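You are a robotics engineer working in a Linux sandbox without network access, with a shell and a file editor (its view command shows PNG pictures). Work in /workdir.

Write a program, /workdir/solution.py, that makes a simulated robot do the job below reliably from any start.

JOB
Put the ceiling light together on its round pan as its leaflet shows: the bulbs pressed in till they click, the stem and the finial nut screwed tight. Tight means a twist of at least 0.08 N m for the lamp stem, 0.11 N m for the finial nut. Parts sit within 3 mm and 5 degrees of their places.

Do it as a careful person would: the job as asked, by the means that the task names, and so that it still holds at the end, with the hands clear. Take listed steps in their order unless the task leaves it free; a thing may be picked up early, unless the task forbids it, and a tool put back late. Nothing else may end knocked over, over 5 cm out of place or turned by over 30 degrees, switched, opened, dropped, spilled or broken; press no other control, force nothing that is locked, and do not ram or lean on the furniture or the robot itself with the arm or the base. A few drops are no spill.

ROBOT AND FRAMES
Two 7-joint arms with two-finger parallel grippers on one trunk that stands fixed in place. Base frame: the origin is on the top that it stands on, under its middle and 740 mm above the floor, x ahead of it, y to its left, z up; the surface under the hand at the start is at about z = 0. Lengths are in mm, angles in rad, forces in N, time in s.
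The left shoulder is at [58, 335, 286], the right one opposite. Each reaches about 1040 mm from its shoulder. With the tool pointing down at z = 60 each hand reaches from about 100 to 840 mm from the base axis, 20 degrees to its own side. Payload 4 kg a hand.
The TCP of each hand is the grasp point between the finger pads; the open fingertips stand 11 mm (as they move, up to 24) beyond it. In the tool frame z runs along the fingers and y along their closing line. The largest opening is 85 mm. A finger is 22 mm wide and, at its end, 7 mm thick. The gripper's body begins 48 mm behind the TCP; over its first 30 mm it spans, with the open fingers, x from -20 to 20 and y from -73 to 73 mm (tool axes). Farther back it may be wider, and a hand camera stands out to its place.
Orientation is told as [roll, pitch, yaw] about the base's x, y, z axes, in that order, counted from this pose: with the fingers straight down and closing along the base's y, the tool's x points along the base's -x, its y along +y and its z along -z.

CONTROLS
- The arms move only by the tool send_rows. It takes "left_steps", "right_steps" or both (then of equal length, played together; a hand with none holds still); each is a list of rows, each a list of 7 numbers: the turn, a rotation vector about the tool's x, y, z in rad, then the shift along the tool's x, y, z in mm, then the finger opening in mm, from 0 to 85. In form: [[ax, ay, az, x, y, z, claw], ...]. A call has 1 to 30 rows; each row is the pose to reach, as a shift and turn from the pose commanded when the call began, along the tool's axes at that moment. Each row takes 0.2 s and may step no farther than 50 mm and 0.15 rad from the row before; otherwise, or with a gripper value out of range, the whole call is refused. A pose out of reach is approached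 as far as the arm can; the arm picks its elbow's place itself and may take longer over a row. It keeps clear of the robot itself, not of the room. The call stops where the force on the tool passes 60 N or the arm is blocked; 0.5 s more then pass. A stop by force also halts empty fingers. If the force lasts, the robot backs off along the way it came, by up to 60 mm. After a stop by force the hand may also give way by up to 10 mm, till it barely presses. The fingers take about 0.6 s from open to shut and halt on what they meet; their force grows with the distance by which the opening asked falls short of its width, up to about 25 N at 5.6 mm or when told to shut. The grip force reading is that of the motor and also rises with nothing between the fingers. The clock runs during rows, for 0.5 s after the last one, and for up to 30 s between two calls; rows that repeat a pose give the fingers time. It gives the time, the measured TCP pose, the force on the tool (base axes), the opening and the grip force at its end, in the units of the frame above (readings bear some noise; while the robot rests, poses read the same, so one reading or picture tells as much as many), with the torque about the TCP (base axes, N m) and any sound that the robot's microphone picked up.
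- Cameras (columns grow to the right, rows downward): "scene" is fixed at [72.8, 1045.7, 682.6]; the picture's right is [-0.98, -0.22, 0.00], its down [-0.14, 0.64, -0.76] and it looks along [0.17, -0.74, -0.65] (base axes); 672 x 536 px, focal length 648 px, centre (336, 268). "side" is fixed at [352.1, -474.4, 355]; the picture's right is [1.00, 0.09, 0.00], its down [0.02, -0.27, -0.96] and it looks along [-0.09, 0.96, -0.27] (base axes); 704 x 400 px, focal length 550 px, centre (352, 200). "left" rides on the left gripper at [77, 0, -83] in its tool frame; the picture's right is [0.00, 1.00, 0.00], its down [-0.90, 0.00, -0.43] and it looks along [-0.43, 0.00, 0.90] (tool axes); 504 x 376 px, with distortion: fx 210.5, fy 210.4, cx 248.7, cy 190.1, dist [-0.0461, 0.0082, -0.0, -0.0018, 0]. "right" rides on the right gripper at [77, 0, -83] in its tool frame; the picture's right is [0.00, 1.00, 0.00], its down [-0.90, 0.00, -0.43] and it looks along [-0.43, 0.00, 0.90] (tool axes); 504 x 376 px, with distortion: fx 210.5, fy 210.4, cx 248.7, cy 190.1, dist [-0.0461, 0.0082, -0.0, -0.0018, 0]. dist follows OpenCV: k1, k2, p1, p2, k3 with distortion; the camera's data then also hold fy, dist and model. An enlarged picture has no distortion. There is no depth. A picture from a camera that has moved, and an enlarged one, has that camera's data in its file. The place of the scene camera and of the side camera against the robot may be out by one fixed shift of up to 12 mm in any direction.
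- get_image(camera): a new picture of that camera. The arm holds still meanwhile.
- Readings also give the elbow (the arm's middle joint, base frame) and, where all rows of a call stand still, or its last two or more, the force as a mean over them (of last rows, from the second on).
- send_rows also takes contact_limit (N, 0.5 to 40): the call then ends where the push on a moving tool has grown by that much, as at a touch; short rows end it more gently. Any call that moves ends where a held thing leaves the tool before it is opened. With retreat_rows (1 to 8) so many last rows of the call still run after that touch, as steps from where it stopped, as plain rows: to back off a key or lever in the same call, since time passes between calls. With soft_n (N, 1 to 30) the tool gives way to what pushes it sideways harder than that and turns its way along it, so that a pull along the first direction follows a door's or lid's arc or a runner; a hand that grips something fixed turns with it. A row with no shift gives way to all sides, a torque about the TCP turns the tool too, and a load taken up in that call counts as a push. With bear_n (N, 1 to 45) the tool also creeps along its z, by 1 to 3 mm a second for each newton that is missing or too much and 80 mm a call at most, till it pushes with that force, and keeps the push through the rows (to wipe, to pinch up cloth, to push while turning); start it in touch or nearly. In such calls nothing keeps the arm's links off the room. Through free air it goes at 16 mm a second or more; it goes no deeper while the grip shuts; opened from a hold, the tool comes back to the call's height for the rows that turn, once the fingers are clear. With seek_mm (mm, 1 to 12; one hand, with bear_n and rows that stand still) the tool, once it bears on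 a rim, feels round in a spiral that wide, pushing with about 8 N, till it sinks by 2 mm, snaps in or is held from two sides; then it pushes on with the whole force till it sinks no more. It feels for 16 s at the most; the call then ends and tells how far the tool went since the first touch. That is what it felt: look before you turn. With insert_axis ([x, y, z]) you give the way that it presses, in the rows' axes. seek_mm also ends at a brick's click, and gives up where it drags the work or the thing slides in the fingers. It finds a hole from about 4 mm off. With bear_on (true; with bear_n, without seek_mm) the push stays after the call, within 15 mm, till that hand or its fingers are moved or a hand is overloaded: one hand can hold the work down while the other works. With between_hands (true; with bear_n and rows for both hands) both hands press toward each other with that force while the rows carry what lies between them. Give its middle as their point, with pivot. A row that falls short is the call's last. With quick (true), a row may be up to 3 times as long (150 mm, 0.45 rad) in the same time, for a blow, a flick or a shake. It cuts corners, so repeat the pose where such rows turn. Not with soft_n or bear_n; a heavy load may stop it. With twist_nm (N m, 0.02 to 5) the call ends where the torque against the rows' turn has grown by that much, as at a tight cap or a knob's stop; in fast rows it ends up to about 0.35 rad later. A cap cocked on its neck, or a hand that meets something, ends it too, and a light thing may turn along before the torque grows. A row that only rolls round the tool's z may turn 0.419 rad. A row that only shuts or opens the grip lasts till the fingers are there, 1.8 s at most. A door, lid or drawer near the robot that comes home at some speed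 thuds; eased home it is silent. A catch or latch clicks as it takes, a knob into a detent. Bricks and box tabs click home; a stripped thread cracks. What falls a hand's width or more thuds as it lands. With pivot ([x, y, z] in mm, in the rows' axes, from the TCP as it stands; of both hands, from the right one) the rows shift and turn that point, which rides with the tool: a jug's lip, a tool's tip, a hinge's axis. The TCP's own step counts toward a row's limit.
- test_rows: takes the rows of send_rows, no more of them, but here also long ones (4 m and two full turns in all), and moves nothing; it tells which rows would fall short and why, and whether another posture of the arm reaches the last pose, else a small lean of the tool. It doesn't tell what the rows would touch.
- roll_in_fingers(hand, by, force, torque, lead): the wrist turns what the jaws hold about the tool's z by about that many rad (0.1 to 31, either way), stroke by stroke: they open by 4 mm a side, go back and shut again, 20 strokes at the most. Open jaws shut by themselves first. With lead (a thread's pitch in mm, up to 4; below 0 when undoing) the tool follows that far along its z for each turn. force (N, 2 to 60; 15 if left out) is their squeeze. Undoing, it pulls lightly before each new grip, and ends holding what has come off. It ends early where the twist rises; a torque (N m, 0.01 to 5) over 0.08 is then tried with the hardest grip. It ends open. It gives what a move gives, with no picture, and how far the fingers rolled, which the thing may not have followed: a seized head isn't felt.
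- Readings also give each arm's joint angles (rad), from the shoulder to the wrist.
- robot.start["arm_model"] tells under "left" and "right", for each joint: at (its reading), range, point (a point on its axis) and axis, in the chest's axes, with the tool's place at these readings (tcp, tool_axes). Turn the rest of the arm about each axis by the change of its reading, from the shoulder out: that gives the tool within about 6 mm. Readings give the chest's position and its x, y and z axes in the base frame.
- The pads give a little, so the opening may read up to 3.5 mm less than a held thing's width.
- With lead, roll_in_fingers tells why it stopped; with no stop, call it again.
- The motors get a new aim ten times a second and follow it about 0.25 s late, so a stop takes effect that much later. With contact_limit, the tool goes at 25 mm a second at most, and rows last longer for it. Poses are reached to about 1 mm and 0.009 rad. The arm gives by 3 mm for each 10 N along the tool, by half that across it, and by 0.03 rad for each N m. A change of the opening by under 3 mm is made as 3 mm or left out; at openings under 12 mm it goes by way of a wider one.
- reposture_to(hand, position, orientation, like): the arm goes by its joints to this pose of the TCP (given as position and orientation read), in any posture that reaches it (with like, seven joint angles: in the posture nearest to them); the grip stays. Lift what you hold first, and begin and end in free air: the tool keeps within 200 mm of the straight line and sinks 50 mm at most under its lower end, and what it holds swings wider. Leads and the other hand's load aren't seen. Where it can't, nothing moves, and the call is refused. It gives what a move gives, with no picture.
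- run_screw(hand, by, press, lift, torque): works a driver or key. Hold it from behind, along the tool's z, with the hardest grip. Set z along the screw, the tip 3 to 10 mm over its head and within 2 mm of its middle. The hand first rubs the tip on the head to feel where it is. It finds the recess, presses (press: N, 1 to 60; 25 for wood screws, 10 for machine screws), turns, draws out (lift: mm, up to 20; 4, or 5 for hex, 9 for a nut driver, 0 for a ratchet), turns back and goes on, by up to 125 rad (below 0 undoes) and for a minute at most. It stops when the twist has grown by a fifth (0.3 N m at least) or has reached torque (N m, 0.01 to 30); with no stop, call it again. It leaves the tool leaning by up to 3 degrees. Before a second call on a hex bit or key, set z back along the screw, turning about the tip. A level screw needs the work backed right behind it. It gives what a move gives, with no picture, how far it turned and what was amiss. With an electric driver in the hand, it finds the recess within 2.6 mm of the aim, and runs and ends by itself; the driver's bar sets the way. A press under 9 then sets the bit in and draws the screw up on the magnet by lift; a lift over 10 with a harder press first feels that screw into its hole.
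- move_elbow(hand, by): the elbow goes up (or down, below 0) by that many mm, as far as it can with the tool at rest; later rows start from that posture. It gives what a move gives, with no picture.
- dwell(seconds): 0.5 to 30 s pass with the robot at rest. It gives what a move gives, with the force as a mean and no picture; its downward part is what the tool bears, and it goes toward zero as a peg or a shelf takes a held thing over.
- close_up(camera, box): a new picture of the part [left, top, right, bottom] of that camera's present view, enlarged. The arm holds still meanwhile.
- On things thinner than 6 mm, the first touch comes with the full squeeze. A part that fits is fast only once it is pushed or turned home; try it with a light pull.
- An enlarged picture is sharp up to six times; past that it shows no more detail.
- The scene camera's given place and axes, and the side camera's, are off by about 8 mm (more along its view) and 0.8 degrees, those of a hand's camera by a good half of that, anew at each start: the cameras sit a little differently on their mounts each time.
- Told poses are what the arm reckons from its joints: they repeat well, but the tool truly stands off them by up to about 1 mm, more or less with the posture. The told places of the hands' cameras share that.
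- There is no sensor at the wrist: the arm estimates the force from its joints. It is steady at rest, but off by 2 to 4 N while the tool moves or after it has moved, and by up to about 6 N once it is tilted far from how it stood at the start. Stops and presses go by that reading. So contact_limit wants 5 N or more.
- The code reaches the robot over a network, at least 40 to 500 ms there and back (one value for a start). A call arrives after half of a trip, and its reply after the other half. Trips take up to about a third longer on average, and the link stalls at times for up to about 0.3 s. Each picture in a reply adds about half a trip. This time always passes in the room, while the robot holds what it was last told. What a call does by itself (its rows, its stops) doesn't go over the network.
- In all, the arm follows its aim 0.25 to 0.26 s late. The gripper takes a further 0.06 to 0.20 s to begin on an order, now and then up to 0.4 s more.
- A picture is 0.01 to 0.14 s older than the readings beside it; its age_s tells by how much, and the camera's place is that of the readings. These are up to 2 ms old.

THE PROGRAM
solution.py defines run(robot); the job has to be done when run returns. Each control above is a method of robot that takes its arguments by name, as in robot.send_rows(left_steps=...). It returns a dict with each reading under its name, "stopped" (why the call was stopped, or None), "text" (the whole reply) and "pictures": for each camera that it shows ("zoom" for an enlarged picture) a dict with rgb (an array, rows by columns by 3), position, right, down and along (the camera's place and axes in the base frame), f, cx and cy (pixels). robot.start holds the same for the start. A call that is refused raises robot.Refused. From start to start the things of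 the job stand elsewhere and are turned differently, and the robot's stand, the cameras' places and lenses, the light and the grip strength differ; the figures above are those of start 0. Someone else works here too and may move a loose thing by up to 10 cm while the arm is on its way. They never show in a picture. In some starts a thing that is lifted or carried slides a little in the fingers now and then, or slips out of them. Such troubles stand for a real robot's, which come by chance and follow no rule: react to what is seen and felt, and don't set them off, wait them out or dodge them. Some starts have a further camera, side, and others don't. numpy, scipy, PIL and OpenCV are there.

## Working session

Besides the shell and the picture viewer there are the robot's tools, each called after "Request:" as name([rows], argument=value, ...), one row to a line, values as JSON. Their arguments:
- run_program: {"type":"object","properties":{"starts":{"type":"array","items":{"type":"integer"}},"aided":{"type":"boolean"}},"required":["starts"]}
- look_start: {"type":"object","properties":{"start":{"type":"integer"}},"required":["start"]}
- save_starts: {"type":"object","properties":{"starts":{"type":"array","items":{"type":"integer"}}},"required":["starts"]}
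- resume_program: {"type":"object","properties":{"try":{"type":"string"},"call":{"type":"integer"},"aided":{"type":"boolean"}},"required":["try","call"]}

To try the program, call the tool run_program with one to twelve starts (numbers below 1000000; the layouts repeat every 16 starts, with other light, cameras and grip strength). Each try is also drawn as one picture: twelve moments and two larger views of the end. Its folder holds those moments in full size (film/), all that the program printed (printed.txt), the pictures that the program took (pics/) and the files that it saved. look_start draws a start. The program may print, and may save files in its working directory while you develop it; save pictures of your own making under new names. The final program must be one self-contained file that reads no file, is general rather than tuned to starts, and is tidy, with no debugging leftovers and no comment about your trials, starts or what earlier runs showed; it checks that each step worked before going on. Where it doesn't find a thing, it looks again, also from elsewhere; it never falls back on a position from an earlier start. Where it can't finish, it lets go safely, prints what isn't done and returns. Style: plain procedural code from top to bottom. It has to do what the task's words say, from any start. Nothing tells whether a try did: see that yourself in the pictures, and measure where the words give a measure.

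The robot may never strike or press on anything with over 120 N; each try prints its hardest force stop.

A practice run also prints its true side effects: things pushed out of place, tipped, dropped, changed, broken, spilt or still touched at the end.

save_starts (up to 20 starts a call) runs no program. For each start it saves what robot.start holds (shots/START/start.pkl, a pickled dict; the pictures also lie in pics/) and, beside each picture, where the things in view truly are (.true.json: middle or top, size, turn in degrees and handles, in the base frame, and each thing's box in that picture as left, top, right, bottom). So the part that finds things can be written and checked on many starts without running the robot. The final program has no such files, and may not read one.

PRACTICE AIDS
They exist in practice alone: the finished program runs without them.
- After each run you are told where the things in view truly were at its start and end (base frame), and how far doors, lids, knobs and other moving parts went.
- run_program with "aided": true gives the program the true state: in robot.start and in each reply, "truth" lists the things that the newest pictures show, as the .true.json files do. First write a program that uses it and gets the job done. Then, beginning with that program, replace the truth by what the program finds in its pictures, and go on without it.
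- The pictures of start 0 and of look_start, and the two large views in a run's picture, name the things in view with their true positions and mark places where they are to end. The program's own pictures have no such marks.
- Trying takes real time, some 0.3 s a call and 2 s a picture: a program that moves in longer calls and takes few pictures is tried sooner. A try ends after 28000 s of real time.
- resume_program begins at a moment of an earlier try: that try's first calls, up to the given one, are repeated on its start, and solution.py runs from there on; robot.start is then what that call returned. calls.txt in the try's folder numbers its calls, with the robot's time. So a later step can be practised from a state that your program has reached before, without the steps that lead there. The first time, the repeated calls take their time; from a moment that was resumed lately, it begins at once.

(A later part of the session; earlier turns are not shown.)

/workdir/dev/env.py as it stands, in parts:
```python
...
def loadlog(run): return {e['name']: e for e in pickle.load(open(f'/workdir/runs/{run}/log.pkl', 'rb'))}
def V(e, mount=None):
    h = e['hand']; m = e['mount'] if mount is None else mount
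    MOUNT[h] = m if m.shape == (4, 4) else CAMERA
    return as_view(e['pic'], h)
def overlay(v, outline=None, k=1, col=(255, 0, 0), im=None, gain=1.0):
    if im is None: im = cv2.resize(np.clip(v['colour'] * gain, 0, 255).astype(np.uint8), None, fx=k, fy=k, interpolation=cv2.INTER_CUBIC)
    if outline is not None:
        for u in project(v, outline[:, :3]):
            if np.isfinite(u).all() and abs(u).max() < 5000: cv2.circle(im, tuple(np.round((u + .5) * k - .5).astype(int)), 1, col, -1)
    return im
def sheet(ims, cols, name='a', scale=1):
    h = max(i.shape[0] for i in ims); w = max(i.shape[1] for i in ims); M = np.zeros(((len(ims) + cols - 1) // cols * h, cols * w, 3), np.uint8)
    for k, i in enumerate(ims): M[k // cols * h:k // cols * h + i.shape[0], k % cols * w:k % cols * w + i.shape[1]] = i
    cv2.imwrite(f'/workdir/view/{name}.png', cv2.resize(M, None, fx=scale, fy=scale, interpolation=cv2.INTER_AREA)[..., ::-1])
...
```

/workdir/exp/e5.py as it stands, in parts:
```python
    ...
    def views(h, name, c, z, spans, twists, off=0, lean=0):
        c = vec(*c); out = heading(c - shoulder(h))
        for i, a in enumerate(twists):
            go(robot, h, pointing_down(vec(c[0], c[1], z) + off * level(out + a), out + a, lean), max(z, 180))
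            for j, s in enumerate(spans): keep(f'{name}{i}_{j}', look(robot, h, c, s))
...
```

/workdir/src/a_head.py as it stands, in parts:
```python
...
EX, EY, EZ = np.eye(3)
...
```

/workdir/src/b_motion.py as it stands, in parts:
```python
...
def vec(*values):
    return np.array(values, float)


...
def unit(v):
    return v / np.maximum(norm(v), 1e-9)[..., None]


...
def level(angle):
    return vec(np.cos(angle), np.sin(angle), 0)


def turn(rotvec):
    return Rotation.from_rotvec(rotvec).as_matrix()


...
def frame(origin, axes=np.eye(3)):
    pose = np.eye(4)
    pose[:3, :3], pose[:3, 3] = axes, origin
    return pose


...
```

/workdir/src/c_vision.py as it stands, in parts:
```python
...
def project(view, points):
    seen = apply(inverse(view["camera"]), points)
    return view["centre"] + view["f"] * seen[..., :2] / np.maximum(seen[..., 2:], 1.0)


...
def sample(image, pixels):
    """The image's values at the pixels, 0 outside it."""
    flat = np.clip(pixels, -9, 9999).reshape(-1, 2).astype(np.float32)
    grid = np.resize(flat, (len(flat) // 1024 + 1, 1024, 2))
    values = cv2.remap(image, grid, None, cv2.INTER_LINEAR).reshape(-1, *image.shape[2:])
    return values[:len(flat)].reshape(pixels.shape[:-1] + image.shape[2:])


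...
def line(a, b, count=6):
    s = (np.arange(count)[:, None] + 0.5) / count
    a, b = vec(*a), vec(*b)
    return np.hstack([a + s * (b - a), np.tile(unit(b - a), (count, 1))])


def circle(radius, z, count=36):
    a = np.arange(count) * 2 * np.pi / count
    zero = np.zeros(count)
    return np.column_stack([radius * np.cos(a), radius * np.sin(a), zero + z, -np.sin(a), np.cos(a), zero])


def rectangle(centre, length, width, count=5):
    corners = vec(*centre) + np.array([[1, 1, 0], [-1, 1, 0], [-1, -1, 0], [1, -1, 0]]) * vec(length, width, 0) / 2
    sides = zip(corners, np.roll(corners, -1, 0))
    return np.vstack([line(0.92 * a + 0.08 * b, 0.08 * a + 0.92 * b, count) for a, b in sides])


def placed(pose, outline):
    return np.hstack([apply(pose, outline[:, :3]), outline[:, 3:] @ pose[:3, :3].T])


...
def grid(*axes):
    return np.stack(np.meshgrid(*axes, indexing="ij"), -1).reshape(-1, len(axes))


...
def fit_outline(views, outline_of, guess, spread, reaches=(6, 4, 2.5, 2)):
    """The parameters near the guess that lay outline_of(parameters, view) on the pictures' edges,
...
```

View /workdir/view/a.png

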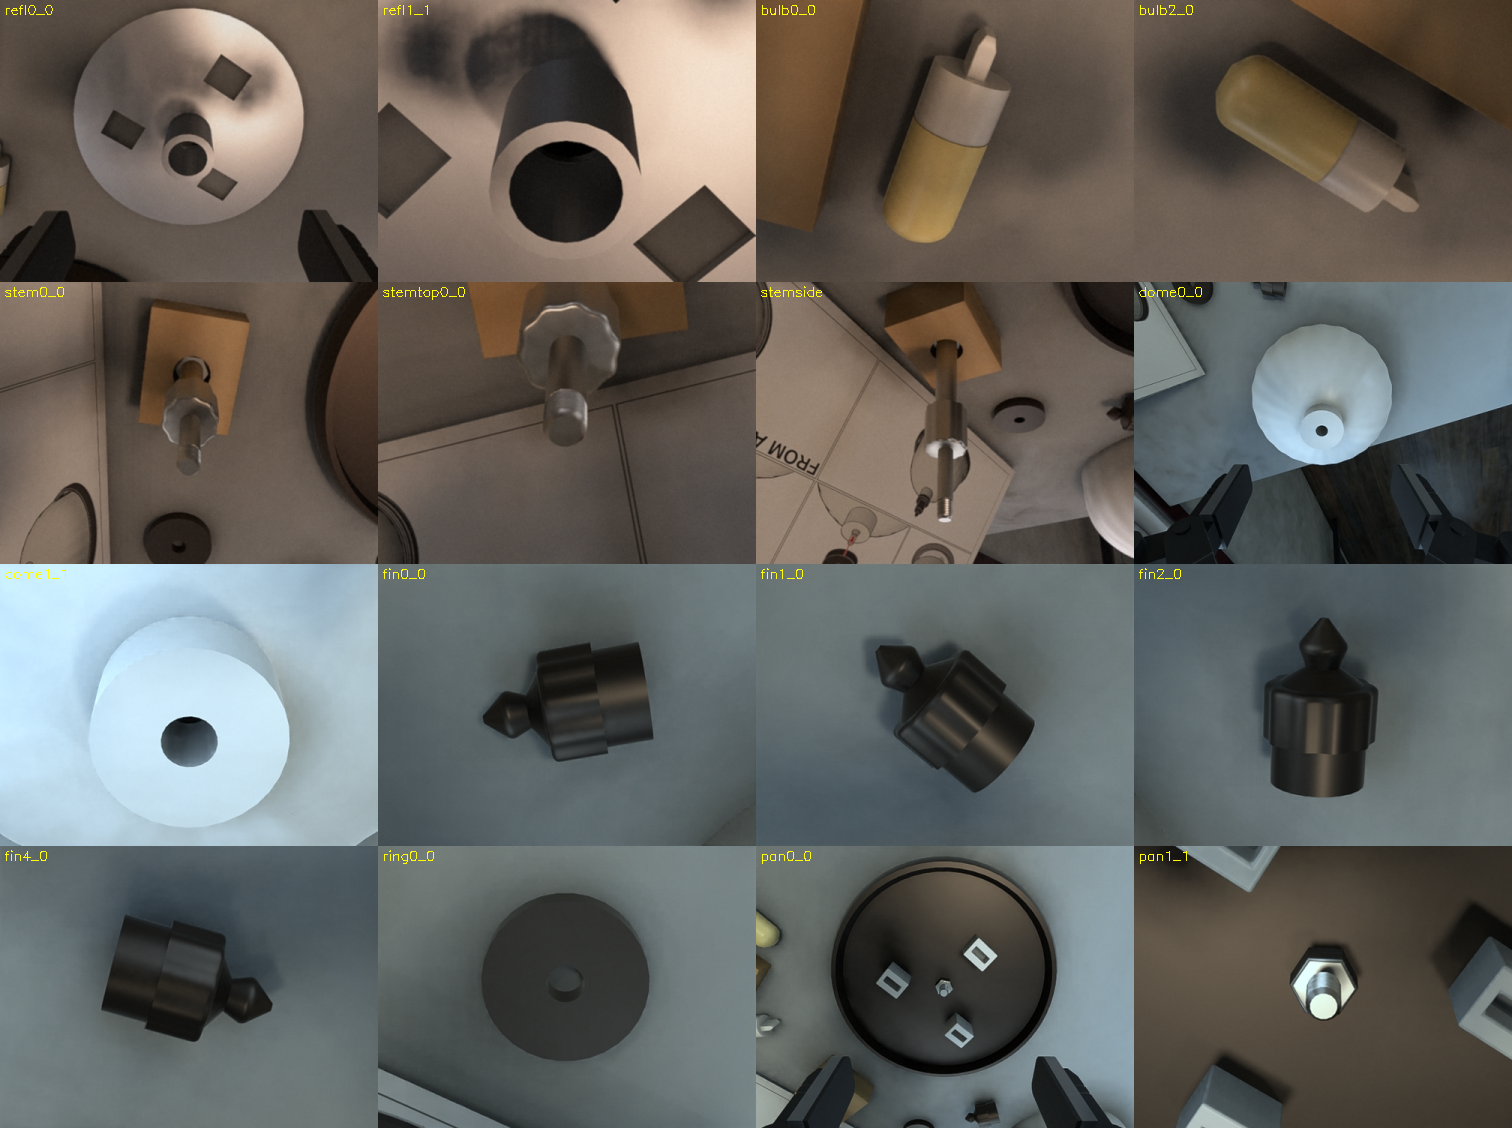

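```bash
cd /workdir/dev; cat > dims.py <<'E'
from env import *
L = loadlog('008_start3')
def vs(prefix, j=0): return [V(e) for n, e in L.items() if n.startswith(prefix) and n[len(prefix)].isdigit() and n.endswith(f'_{j}')]
def cfit(name, views, g):
    def o(x, v): return np.vstack([circle(x[2 + 2 * i], x[3 + 2 * i], 48) for i in range((len(x) - 2) // 2)]) + vec(x[0], x[1], 0, 0, 0, 0)
    x, q = fit_outline(views, o, g, np.ones(len(g)) * 5, (12, 8, 6, 4, 3, 2)); print(name, x, round(q, 2)); return overlay(views[0], o(x, None))
ims = [cfit('tube', vs('refl', 1), [247, -223, 13, 40, 9.5, 40]), cfit('disc', vs('refl'), [247, -223, 73, 2]),
 cfit('knob', vs('dome', 1), [384, 291, 20, 118, 5.5, 118]), cfit('ring', vs('ring'), [477, 119, 21, 8, 4.5, 8]),
 cfit('panrim', vs('pan'), [305, 10, 98, 16, 94, 16]), cfit('stud', vs('pan', 1), [305, 10, 3, 30]),]
def o(x, v):
    P = frame(vec(x[0], x[1], 0), turn(EZ * x[2]))
    return placed(P, np.vstack([rectangle(x[3] * level(-np.pi / 2 + k * 2 * np.pi / 3) + EZ * x[6], x[4], x[5]) for k in range(3)]))
x, q = fit_outline(vs('refl'), o, [247, -223, np.radians(-16), 43, 23, 20, 2], vec(5, 5, .1, 5, 5, 5, 2), (8, 6, 4, 3, 2)); print('holes', x, np.degrees(x[2]), q)
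ims[1] = overlay(vs('refl')[0], o(x, None), im=ims[1])
def rectify(v, c, ex, ey, nx, ny, k=10):
    G = grid(np.arange(-ny * k, ny * k) / k, np.arange(-nx * k, nx * k) / k).reshape(2 * ny * k, 2 * nx * k, 2)
    im = np.clip(sample(v['colour'], project(v, c + G[..., 1:] * ex + G[..., :1] * ey)) * 1.6, 0, 255).astype(np.uint8).copy()
    for a in range(-nx // 5 * 5, nx + 1, 5): cv2.line(im, ((a + nx) * k, 0), ((a + nx) * k, 12 if a else 30), (255, 0, 0), 1); cv2.line(im, ((a + nx) * k, ny * k - 4), ((a + nx) * k, ny * k + 4), (255, 0, 0), 1)
    for a in range(-ny // 5 * 5, ny + 1, 5): cv2.line(im, (0, (a + ny) * k), (12 if a else 30, (a + ny) * k), (255, 0, 0), 1)
    return im
a = level(np.radians(59 - 90)); f = vs('fin'); im1 = rectify(f[0], vec(395, 148, 12.5), a, np.cross(EZ, a), 25, 18)
a = level(np.radians(169 - 90)); b = vs('bulb'); im2 = rectify(b[3], vec(368, -152, 10.5), a, np.cross(EZ, a), 35, 18)
v = V(L['stemside']); d = unit((v['camera'][:3, 3] - vec(473, 1, 0)) * vec(1, 1, 0)); im3 = rectify(v, vec(473, 1, 70), EZ, np.cross(EZ, d), 70, 18)
sheet(ims, 3, 'a', .7); M = np.zeros((720, 1400, 3), np.uint8); M[:360, :500] = im1; M[:360, 600:1300] = im2; M[360:] = im3; sheet([M], 1, 'b')
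E
python3 dims.py
```

```text
tube [ 246.61 -223.16   14.52   39.3    10.71   39.28] 0.73
disc [ 246.51 -223.34   74.45    2.03] 1.0
knob [383.46 290.95  19.61 117.13   5.54 117.14] 0.97
ring [476.56 118.55  21.14   6.3    4.77   6.34] 0.92
panrim [302.7    9.96  95.19  17.85  95.17  17.89] 0.61
stud [304.82  10.04   3.01  26.81] 1.0
holes [ 246.52 -223.29   -0.29   43.22   22.84   18.81    2.04] -16.402288168356677 0.9888888888888889
```

View /workdir/view/a.png

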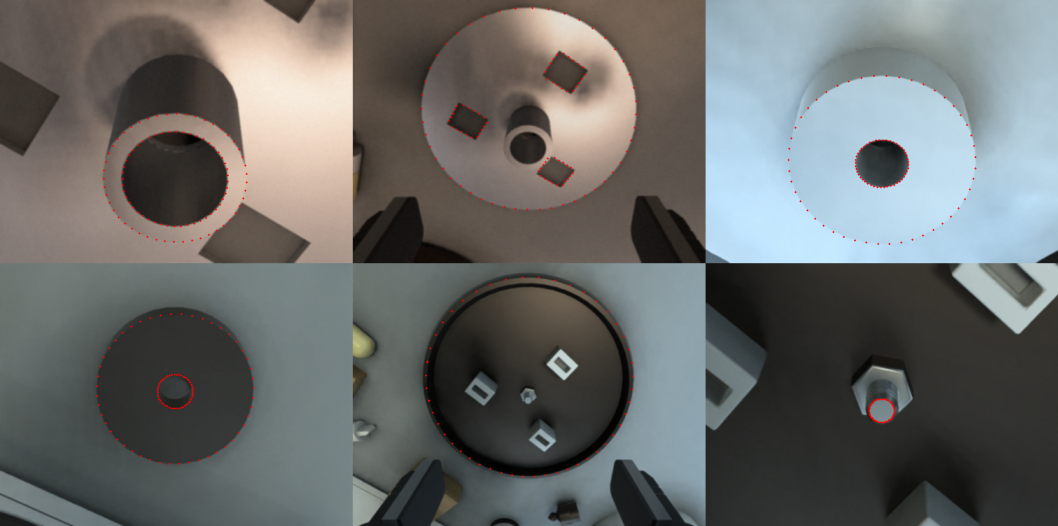

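View /workdir/view/b.png

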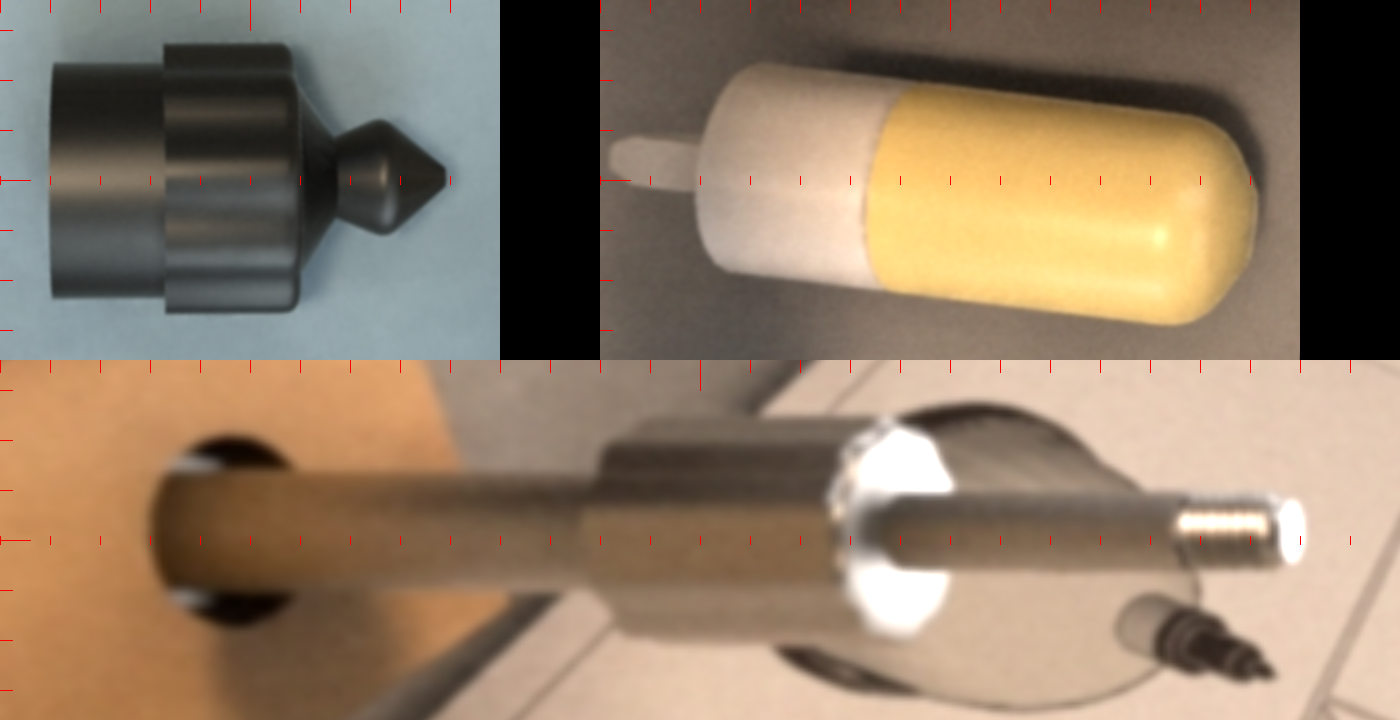

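```bash
cd /workdir; ls . src exp dev runs; cat src/a_head.py src/b_motion.py
```

```text
.:
build.py
dev
exp
pics
runs
shots
solution.py
src
start0
view

dev:
cal1.py
cal2.py
cal3.py
cal4.py
dims.py
env.py
fix0.npy
fixB.pkl
g.npy
mont.py
overview.py
t.py
vis.py

exp:
base.py
dbg.py
e2.py
e3.py
e4.py
e5.py

runs:
002_start8
003_start8
004_start0
005_start0
006_start1
006_start12
006_start3
006_start7
007_start1
007_start12
007_start3
007_start7
008_start3

src:
a_head.py
b_motion.py
c_vision.py
d_calib.py
"""Puts the ceiling light together: reflector, three bulbs, stem, dome shade, trim ring, finial nut."""
import cv2
import numpy as np
from scipy import ndimage as ndi
from scipy.optimize import least_squares
from scipy.spatial.transform import Rotation

HANDS = ("left", "right")
OTHER = {"left": "right", "right": "left"}
SIDE = {"left": 1.0, "right": -1.0}
EX, EY, EZ = np.eye(3)
DOWN = np.diag([-1.0, 1.0, -1.0])
WRIST = 309.5
CAMERA = np.array([[0, -0.9027, -0.4303, 77], [1, 0, 0, 0], [0, -0.4303, 0.9027, -83], [0, 0, 0, 1]])

NOW = {}      # the newest readings
AIM = {}      # hand -> pose last commanded
CLAW = {}     # hand -> opening last commanded
MOUNT = {}    # hand -> its camera's measured pose in the tool frame
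LENS = {}     # hand -> its camera's picture size, centre and focal length


class Trouble(Exception):
    """A step went wrong."""


# ---------------------------------------------------------------- geometry

def vec(*values):
    return np.array(values, float)


def norm(v):
    return np.linalg.norm(v, axis=-1)


def unit(v):
    return v / np.maximum(norm(v), 1e-9)[..., None]


def wrap(angle, period=2 * np.pi):
    return (angle + period / 2) % period - period / 2


def heading(v):
    return np.arctan2(v[1], v[0])


def level(angle):
    return vec(np.cos(angle), np.sin(angle), 0)


def turn(rotvec):
    return Rotation.from_rotvec(rotvec).as_matrix()


def rotvec(matrix):
    return Rotation.from_matrix(matrix).as_rotvec()


def swing(a, b):
    """The shortest rotation vector that takes direction a to direction b."""
    axis = np.cross(a, b)
    return unit(axis) * np.arctan2(norm(axis), a @ b)


def frame(origin, axes=np.eye(3)):
    pose = np.eye(4)
    pose[:3, :3], pose[:3, 3] = axes, origin
    return pose


def apply(pose, points):
    return points @ pose[:3, :3].T + pose[:3, 3]


def inverse(pose):
    return np.linalg.inv(pose)


def shifted(pose, shift):
    return frame(pose[:3, 3] + shift, pose[:3, :3])


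def backed(pose, distance):
    return shifted(pose, -distance * pose[:3, 2])


def at_height(pose, z):
    return shifted(pose, EZ * (z - pose[2, 3]))


def pointing_down(position, side, lean=0.0):
    """Tool pose with the camera on the given side (a heading); lean tips the wrist toward that side."""
    return frame(position, turn(EZ * (side + np.pi)) @ DOWN @ turn(-EY * lean))


# ---------------------------------------------------------------- moving the arms

def shoulder(hand):
    return vec(60, 330 * SIDE[hand], 286)


def told(hand):
    axes = Rotation.from_euler("xyz", NOW[hand + "_orientation"]).as_matrix() @ DOWN
    return frame(NOW[hand + "_position"], axes)


def opening(hand):
    return NOW[hand + "_width"]


def force(hand):
    return vec(*NOW[hand + "_ft_force"])


def take_readings(reply):
    NOW.clear()
    NOW.update(reply)
    return reply


def lean_and_twist(hand, pose):
    """The tool's lean from plumb, and its turn from where the camera faces away from the shoulder."""
    lean = swing(-EZ, pose[:3, 2])
    side = heading(turn(-lean) @ pose[:3, 0])
    return lean, wrap(side - heading(pose[:3, 3] - shoulder(hand)))


def straight(a, b, step=45.0):
    """Poses from a to b, one row apart."""
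    shift, spin = b[:3, 3] - a[:3, 3], rotvec(b[:3, :3] @ a[:3, :3].T)
    count = int(max(1, np.ceil(norm(shift) / step), np.ceil(norm(spin) / 0.14)))
    return [frame(a[:3, 3] + shift * k / count, turn(spin * k / count) @ a[:3, :3]) for k in range(1, count + 1)]


def across(hand, a, b):
    """Poses from a to b that keep off the robot's columns and turn the way the wrist can."""
    (lean_a, twist_a), (lean_b, twist_b) = lean_and_twist(hand, a), lean_and_twist(hand, b)
    count = int(2 + max(norm(b[:3, 3] - a[:3, 3]) / 40, (abs(twist_b - twist_a) + norm(lean_b - lean_a)) / 0.13))
    poses = []
    for s in np.arange(1, count + 1) / count:
        position = a[:3, 3] + s * (b[:3, 3] - a[:3, 3])
        for column in (shoulder(hand)[:2], np.zeros(2)):
            ends = [min(260, norm(end[:2, 3] - column)) for end in (a, b)]
            room = min(260, ends[0] + 400 * s, ends[1] + 400 * (1 - s))
            position[:2] = column + unit(position[:2] - column) * max(room, norm(position[:2] - column))
        side = heading(position - shoulder(hand)) + twist_a + s * (twist_b - twist_a)
        poses.append(frame(position, turn(lean_a + s * (lean_b - lean_a)) @ pointing_down(position, side)[:3, :3]))
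    return poses


def rows_for(hand, poses):
    steps = [inverse(AIM[hand]) @ pose for pose in poses]
    return [[*map(float, rotvec(step[:3, :3])), *map(float, step[:3, 3]), float(CLAW[hand])] for step in steps]


def play(robot, hand, poses, **options):
    """Runs the hand through the poses; returns why it stopped early, or None."""
    fine = [AIM[hand]]
    for pose in poses:
        fine += straight(fine[-1], pose, 49.0)
    for first in range(1, len(fine), 30):
        part = fine[first:first + 30]
        reply = take_readings(robot.send_rows(**{hand + "_steps": rows_for(hand, part)}, **options))
        short = next((key for key in reply if "out of reach" in key), None)
        AIM[hand] = told(hand) if reply["stopped"] or short or "bear_n" in options else part[-1]
        if reply["stopped"] or short:
            return reply["stopped"] or reply[short]
    return None


def move(robot, hand, *poses):
    """A move through free air."""
    stopped = play(robot, hand, poses)
    if stopped:
        raise Trouble(f"the {hand} arm stopped on its way: {stopped}")


def set_claw(robot, hand, width):
    CLAW[hand] = width
    play(robot, hand, [AIM[hand]] * 2)
    return opening(hand)
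```

```bash
cd /workdir; cat src/c_vision.py src/d_calib.py exp/dbg.py; cat dev/env.py
```

```text
# ---------------------------------------------------------------- pictures

def project(view, points):
    seen = apply(inverse(view["camera"]), points)
    return view["centre"] + view["f"] * seen[..., :2] / np.maximum(seen[..., 2:], 1.0)


def on_plane(view, pixels, z):
    flat = (pixels - view["centre"]) / view["f"]
    ray = np.concatenate([flat, np.ones_like(flat[..., :1])], -1) @ view["camera"][:3, :3].T
    return view["camera"][:3, 3] + ray * (z - view["camera"][2, 3]) / np.minimum(ray[..., 2:], -1e-3)


def sample(image, pixels):
    """The image's values at the pixels, 0 outside it."""
    flat = np.clip(pixels, -9, 9999).reshape(-1, 2).astype(np.float32)
    grid = np.resize(flat, (len(flat) // 1024 + 1, 1024, 2))
    values = cv2.remap(image, grid, None, cv2.INTER_LINEAR).reshape(-1, *image.shape[2:])
    return values[:len(flat)].reshape(pixels.shape[:-1] + image.shape[2:])


def inside(view, pixels, border=2):
    return ((pixels > border) & (pixels < vec(*view["colour"].shape[1::-1]) - 1 - border)).all(-1)


def as_view(picture, hand):
    """A picture with its true camera pose, and the tool's pose as it was taken."""
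    left, _, right = np.linalg.svd(np.array([picture["right"], picture["down"], picture["along"]]).T)
    tool = frame(picture["position"], left @ right) @ inverse(CAMERA)
    colour = cv2.GaussianBlur(picture["rgb"].astype(np.float32), (0, 0), 0.8)
    return {"tool": tool, "camera": tool @ MOUNT[hand], "f": picture["f"], "colour": colour,
            "centre": vec(picture["cx"], picture["cy"]) - 0.5, "tone": 2 * np.sqrt(colour + 4)}


def picture_of(robot, hand, box):
    return as_view(robot.close_up(camera=hand, box=[float(edge) for edge in box])["pictures"]["zoom"], hand)


def look(robot, hand, point, span):
    """An enlarged picture that shows about span mm around the point."""
    seen = apply(inverse(told(hand) @ MOUNT[hand]), point)
    flat, size, f = seen[:2] / max(seen[2], 1), LENS[hand]["size"], LENS[hand]["f"]
    half = size / 2 * np.clip(f * span / max(seen[2], 1) / size[1], 1 / 6, 1)
    middle = np.clip(LENS[hand]["centre"] + f * flat * (1 - 0.04 * min(flat @ flat, 2)), half, size - half)
    return picture_of(robot, hand, [*(middle - half), *(middle + half)])


# ---------------------------------------------------------------- fitting outlines to pictures
# An outline is an array of rows: a point on an edge, and the edge's direction there.

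def line(a, b, count=6):
    s = (np.arange(count)[:, None] + 0.5) / count
    a, b = vec(*a), vec(*b)
    return np.hstack([a + s * (b - a), np.tile(unit(b - a), (count, 1))])


def circle(radius, z, count=36):
    a = np.arange(count) * 2 * np.pi / count
    zero = np.zeros(count)
    return np.column_stack([radius * np.cos(a), radius * np.sin(a), zero + z, -np.sin(a), np.cos(a), zero])


def rectangle(centre, length, width, count=5):
    corners = vec(*centre) + np.array([[1, 1, 0], [-1, 1, 0], [-1, -1, 0], [1, -1, 0]]) * vec(length, width, 0) / 2
    sides = zip(corners, np.roll(corners, -1, 0))
    return np.vstack([line(0.92 * a + 0.08 * b, 0.08 * a + 0.92 * b, count) for a, b in sides])


def placed(pose, outline):
    return np.hstack([apply(pose, outline[:, :3]), outline[:, 3:] @ pose[:3, :3].T])


def traced(view, outline):
    """The outline's pixels and the directions across it."""
    pixels = project(view, outline[..., :3])
    along = unit(project(view, outline[..., :3] + 0.1 * outline[..., 3:]) - pixels)
    return pixels, along[..., ::-1] * vec(-1, 1)


def edge_field(view, blur):
    """Per pixel, the edge's direction as a doubled angle; sharp edges count alike whatever their contrast."""
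    if ("field", blur) not in view:
        gx, gy = (cv2.Sobel(view["tone"], cv2.CV_32F, *order) / 8 for order in ((1, 0), (0, 1)))
        xx, yy, xy = (gx * gx).mean(-1), (gy * gy).mean(-1), (gx * gy).mean(-1)
        field = np.dstack([xx - yy, 2 * xy]) / (xx + yy + 0.04)[..., None]
        view["field", blur] = cv2.GaussianBlur(field, (0, 0), blur) * max(1.0, 0.6 * blur)
    return view["field", blur]


def edge_score(view, outlines, blur=1.0):
    """How well the picture's edges agree with each outline, up to about 1."""
    pixels, normal = traced(view, outlines)
    field = sample(edge_field(view, blur), pixels)
    agreement = field[..., 0] * (normal[..., 0] ** 2 - normal[..., 1] ** 2) + field[..., 1] * 2 * normal.prod(-1)
    return np.minimum(agreement, 1.0).mean(-1)


def grid(*axes):
    return np.stack(np.meshgrid(*axes, indexing="ij"), -1).reshape(-1, len(axes))


def shift_scores(views, outline_in, shifts, blur):
    """The edge score of an outline at each of the shifts."""
    steps = np.hstack([shifts, 0 * shifts])[:, None]
    parts = np.array_split(steps, len(steps) // 1500 + 1)
    return np.mean([np.concatenate([edge_score(view, outline_in(view) + part, blur) for part in parts])
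                    for view in views], 0)


def nearest_edges(view, outline, reach):
    """For each point of the outline, the clearest edge within reach (pixels) across it."""
    pixels, normal = traced(view, outline)
    steps = np.arange(-reach - 1, reach + 1.1, 0.5)
    across_edge = pixels[:, None] + steps[:, None] * normal[:, None]
    along = (normal[:, ::-1] * vec(-1, 1))[:, None]
    profile = sum(sample(view["colour"], across_edge + k * along) for k in (-2, -1, 0, 1, 2)) / 5
    slope = norm(profile[:, 2:] - profile[:, :-2]) / np.sqrt(3)
    low, mid, high = slope[:, :-2], slope[:, 1:-1], slope[:, 2:]
    peaks = np.sqrt(mid) * (mid >= low) * (mid >= high) * np.exp(-0.5 * (steps[2:-2] / reach) ** 2)
    at = np.arange(len(pixels)), peaks.argmax(1)
    offset = steps[2:-2][at[1]] + 0.25 * (low[at] - high[at]) / np.minimum(low[at] - 2 * mid[at] + high[at], -1e-6)
    found = (peaks[at] > 0.9) & inside(view, across_edge[:, 0]) & inside(view, across_edge[:, -1])
    return pixels + offset[:, None] * normal, normal, found * np.minimum(1.0, mid[at] / 4)


def fit_outline(views, outline_of, guess, spread, reaches=(6, 4, 2.5, 2)):
    """The parameters near the guess that lay outline_of(parameters, view) on the pictures' edges,
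    and the share of the outline that then lies on an edge."""
    guess = best = vec(*guess)
    for reach in reaches:
        edges = [nearest_edges(view, outline_of(best, view), reach) for view in views]

        def gaps(parameters):
            return np.concatenate([((project(view, outline_of(parameters, view)[:, :3]) - pixels) * normal).sum(1)
                                   for view, (pixels, normal, _) in zip(views, edges)])

        weight = np.concatenate([edge[2] for edge in edges])
        best = least_squares(lambda x: np.append(gaps(x) * weight, (x - guess) / spread), best,
                             loss="cauchy", f_scale=reach / 4, x_scale=spread, max_nfev=12).x
    return best, np.mean((abs(gaps(best)) < 1.0) & (weight > 0.2))


# ---------------------------------------------------------------- the hand cameras' true mounts

def gripper_outline():
    """Edges of the open pads and of the palm, in the tool frame."""
    edges = []
    for s in (1, -1):
        edges += [line((-10.8, s * 42.84, -24), (-10.8, s * 42.84, 3), 12),
                  line((-6, s * 42.84, 11.2), (6, s * 42.84, 11.2), 6),
                  line((11.36, s * 44.33, -25), (11.36, s * 44.33, 5), 12),
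                  line((11.36, s * 49.4, -25), (11.36, s * 49.4, 5), 12),
                  line((11.36, s * 45.3, -26.48), (11.36, s * 49, -26.48), 4),
                  line((10, s * 45.3, 9.59), (10, s * 48.8, 9.59), 4),
                  line((10.93, s * 8.5, -48.8), (10.93, s * 14.7, -48.8), 8),
                  line((10.93, s * 15.39, -49.3), (10.93, s * 15.39, -51.1), 5),
                  line((10.93, s * 7.07, -49.01), (10.93, s * 0.8, -50.7), 8)]
    return np.vstack(edges)


def gripper_pictures(robot, hand):
    centre, f = LENS[hand]["centre"], LENS[hand]["f"]
    boxes = [(-0.85, 0.05, -0.08, 0.62), (0.06, 0.05, 0.83, 0.62), (-0.4, 0.31, 0.37, 0.88)]
    return [picture_of(robot, hand, np.tile(centre, 2) + f * vec(*box)) for box in boxes]


def measure_mount(hand, views):
    """Sets MOUNT from pictures of the hand's own open fingers; tells whether they fitted."""
    edges = gripper_outline()
    views = [dict(view, camera=CAMERA) for view in views]
    shift = np.zeros(3)
    for step, count, blur in ((1.5, 10, 5.0), (0.5, 4, 2.5)):
        shifts = shift + grid(*[np.arange(-count, count + 1) * step] * 3)
        shift = shifts[shift_scores(views, lambda view: edges, shifts, blur).argmax()]

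    def error(x):
        return CAMERA @ frame(x[:3], turn(x[3:])) @ inverse(CAMERA)

    best, share = fit_outline(views, lambda x, view: placed(error(x), edges), [*shift @ CAMERA[:3, :3], 0, 0, 0],
                              vec(5, 5, 5, 0.01, 0.01, 0.01), (8, 6, 4, 3, 2))
    MOUNT[hand] = inverse(error(best)) @ CAMERA
    return share > 0.22


import pickle, time
LOG = []
OUT = open('log.txt', 'a', buffering=1)
def log(*a): print(*a, file=OUT)
_play = play
def show(tag, h, r):
    extra = {k: v for k, v in r.items() if not k.startswith(('left_', 'right_', 'chest', 'truth', 'pictures', 'text', 'stopped', 'left joints', 'right joints')) and k != 't'}
    log('  ', r['t'], tag, h[0], r[h + '_position'], r[h + '_orientation'], 'w', r[h + '_width'], 'g', r[h + '_gripper_force'], 'F', r[h + '_ft_force'], 'Tz', r[h + '_ft_torque'][2], 'q', np.round(r[h + '_joint angles'], 1).tolist()[2:], 'el', int(r[h + '_elbow'][2]), r['stopped'] or '', extra or '')
def play(robot, hand, poses, **options):
    out = _play(robot, hand, poses, **options)
    show('play%s' % (options or ''), hand, NOW)
    return out
_as_view = as_view
def as_view(picture, hand): return dict(_as_view(picture, hand), picture=picture, hand=hand)
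def keep(name, v):
    LOG.append(dict(name=name, pic=v['picture'], tool=v['tool'], hand=v['hand'], mount=MOUNT[v['hand']].copy(), tools={h: told(h) for h in HANDS}, widths={h: opening(h) for h in HANDS}))
    cv2.imwrite(name + '.png', v['picture']['rgb'][..., ::-1]); return v
def done():
    pickle.dump(LOG, open('log.pkl', 'wb'))
def truth(robot, name, cam='scene'):
    r = robot.get_image(camera=cam)['truth']
    r = r['things'] if isinstance(r, dict) else r
    return [t for t in r if t['name'] == name]
def begin(robot):
    take_readings(robot.start if 't' in robot.start else robot.dwell(seconds=0.5))
    for h in HANDS:
        AIM[h] = told(h); CLAW[h] = 85 if NOW[h + '_gripper_force'] < 3 else 0; MOUNT[h] = CAMERA.copy(); LENS[h] = dict(size=vec(504, 376), centre=vec(248.7, 190.1), f=210.5)
def go(robot, h, pose, z=240):
    a = at_height(AIM[h], max(z, AIM[h][2, 3])); b = at_height(pose, max(z, pose[2, 3]))
    move(robot, h, a, *across(h, a, b), pose)
def park(robot, h):
    go(robot, h, pointing_down(vec(300, 620 * SIDE[h], 330), 0.8 * SIDE[h]))
def scene_zoom(robot, cam, P, span, name):
    c = robot.get_image(camera=cam)['pictures'][cam]; v = dict(camera=frame(c['position'], np.array([c['right'], c['down'], c['along']]).T), f=c['f'], centre=vec(c['cx'], c['cy']), origin=c['position']); u = project(v, np.array(P, float))
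    size = vec(*c['rgb'].shape[1::-1]); half = size / 2 * min(1, c['f'] * span / norm(np.array(P) - v['origin']) / size[1]); u = np.clip(u, half, size - half)
    p = robot.close_up(camera=cam, box=[float(b) for b in [*(u - half), *(u + half)]])['pictures']['zoom']
    cv2.imwrite(name + '.png', p['rgb'][..., ::-1]); LOG.append(dict(name=name, pic=p, tools={h: told(h) for h in HANDS}))
def calib(robot):
    for h in HANDS: park(robot, h)
    for h in HANDS:
        go(robot, h, pointing_down(vec(440, 200 * SIDE[h], 260), 0.0, -0.55))
        log(measure_mount(h, gripper_pictures(robot, h)), h, np.round(MOUNT[h], 5).tolist())
        park(robot, h)
def things(robot):
    T = {}
    r = robot.get_image(camera='scene')['truth']
    for t in (r['things'] if isinstance(r, dict) else r): T.setdefault(t['name'], []).append(t)
    return T
import glob, pickle, json, sys, os
import numpy as np
np.set_printoptions(suppress=True, linewidth=200, precision=2)
for _f in sorted(glob.glob('/workdir/src/*.py')): exec(compile(open(_f).read(), _f, 'exec'))
for _h in HANDS: MOUNT[_h] = CAMERA.copy()
def loadlog(run): return {e['name']: e for e in pickle.load(open(f'/workdir/runs/{run}/log.pkl', 'rb'))}
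def V(e, mount=None):
    h = e['hand']; m = e['mount'] if mount is None else mount
    MOUNT[h] = m if m.shape == (4, 4) else CAMERA
    return as_view(e['pic'], h)
def overlay(v, outline=None, k=1, col=(255, 0, 0), im=None, gain=1.0):
    if im is None: im = cv2.resize(np.clip(v['colour'] * gain, 0, 255).astype(np.uint8), None, fx=k, fy=k, interpolation=cv2.INTER_CUBIC)
    if outline is not None:
        for u in project(v, outline[:, :3]):
            if np.isfinite(u).all() and abs(u).max() < 5000: cv2.circle(im, tuple(np.round((u + .5) * k - .5).astype(int)), 1, col, -1)
    return im
def sheet(ims, cols, name='a', scale=1):
    h = max(i.shape[0] for i in ims); w = max(i.shape[1] for i in ims); M = np.zeros(((len(ims) + cols - 1) // cols * h, cols * w, 3), np.uint8)
    for k, i in enumerate(ims): M[k // cols * h:k // cols * h + i.shape[0], k % cols * w:k % cols * w + i.shape[1]] = i
    cv2.imwrite(f'/workdir/view/{name}.png', cv2.resize(M, None, fx=scale, fy=scale, interpolation=cv2.INTER_AREA)[..., ::-1])
def truth_of(n):
    out = {}
    for f in glob.glob(f'/workdir/shots/{n % 16}/pics/*.true.json'):
        for t in json.load(open(f))['things']: out[(t['name'], tuple(t['centre']))] = t
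    return list(out.values())
```

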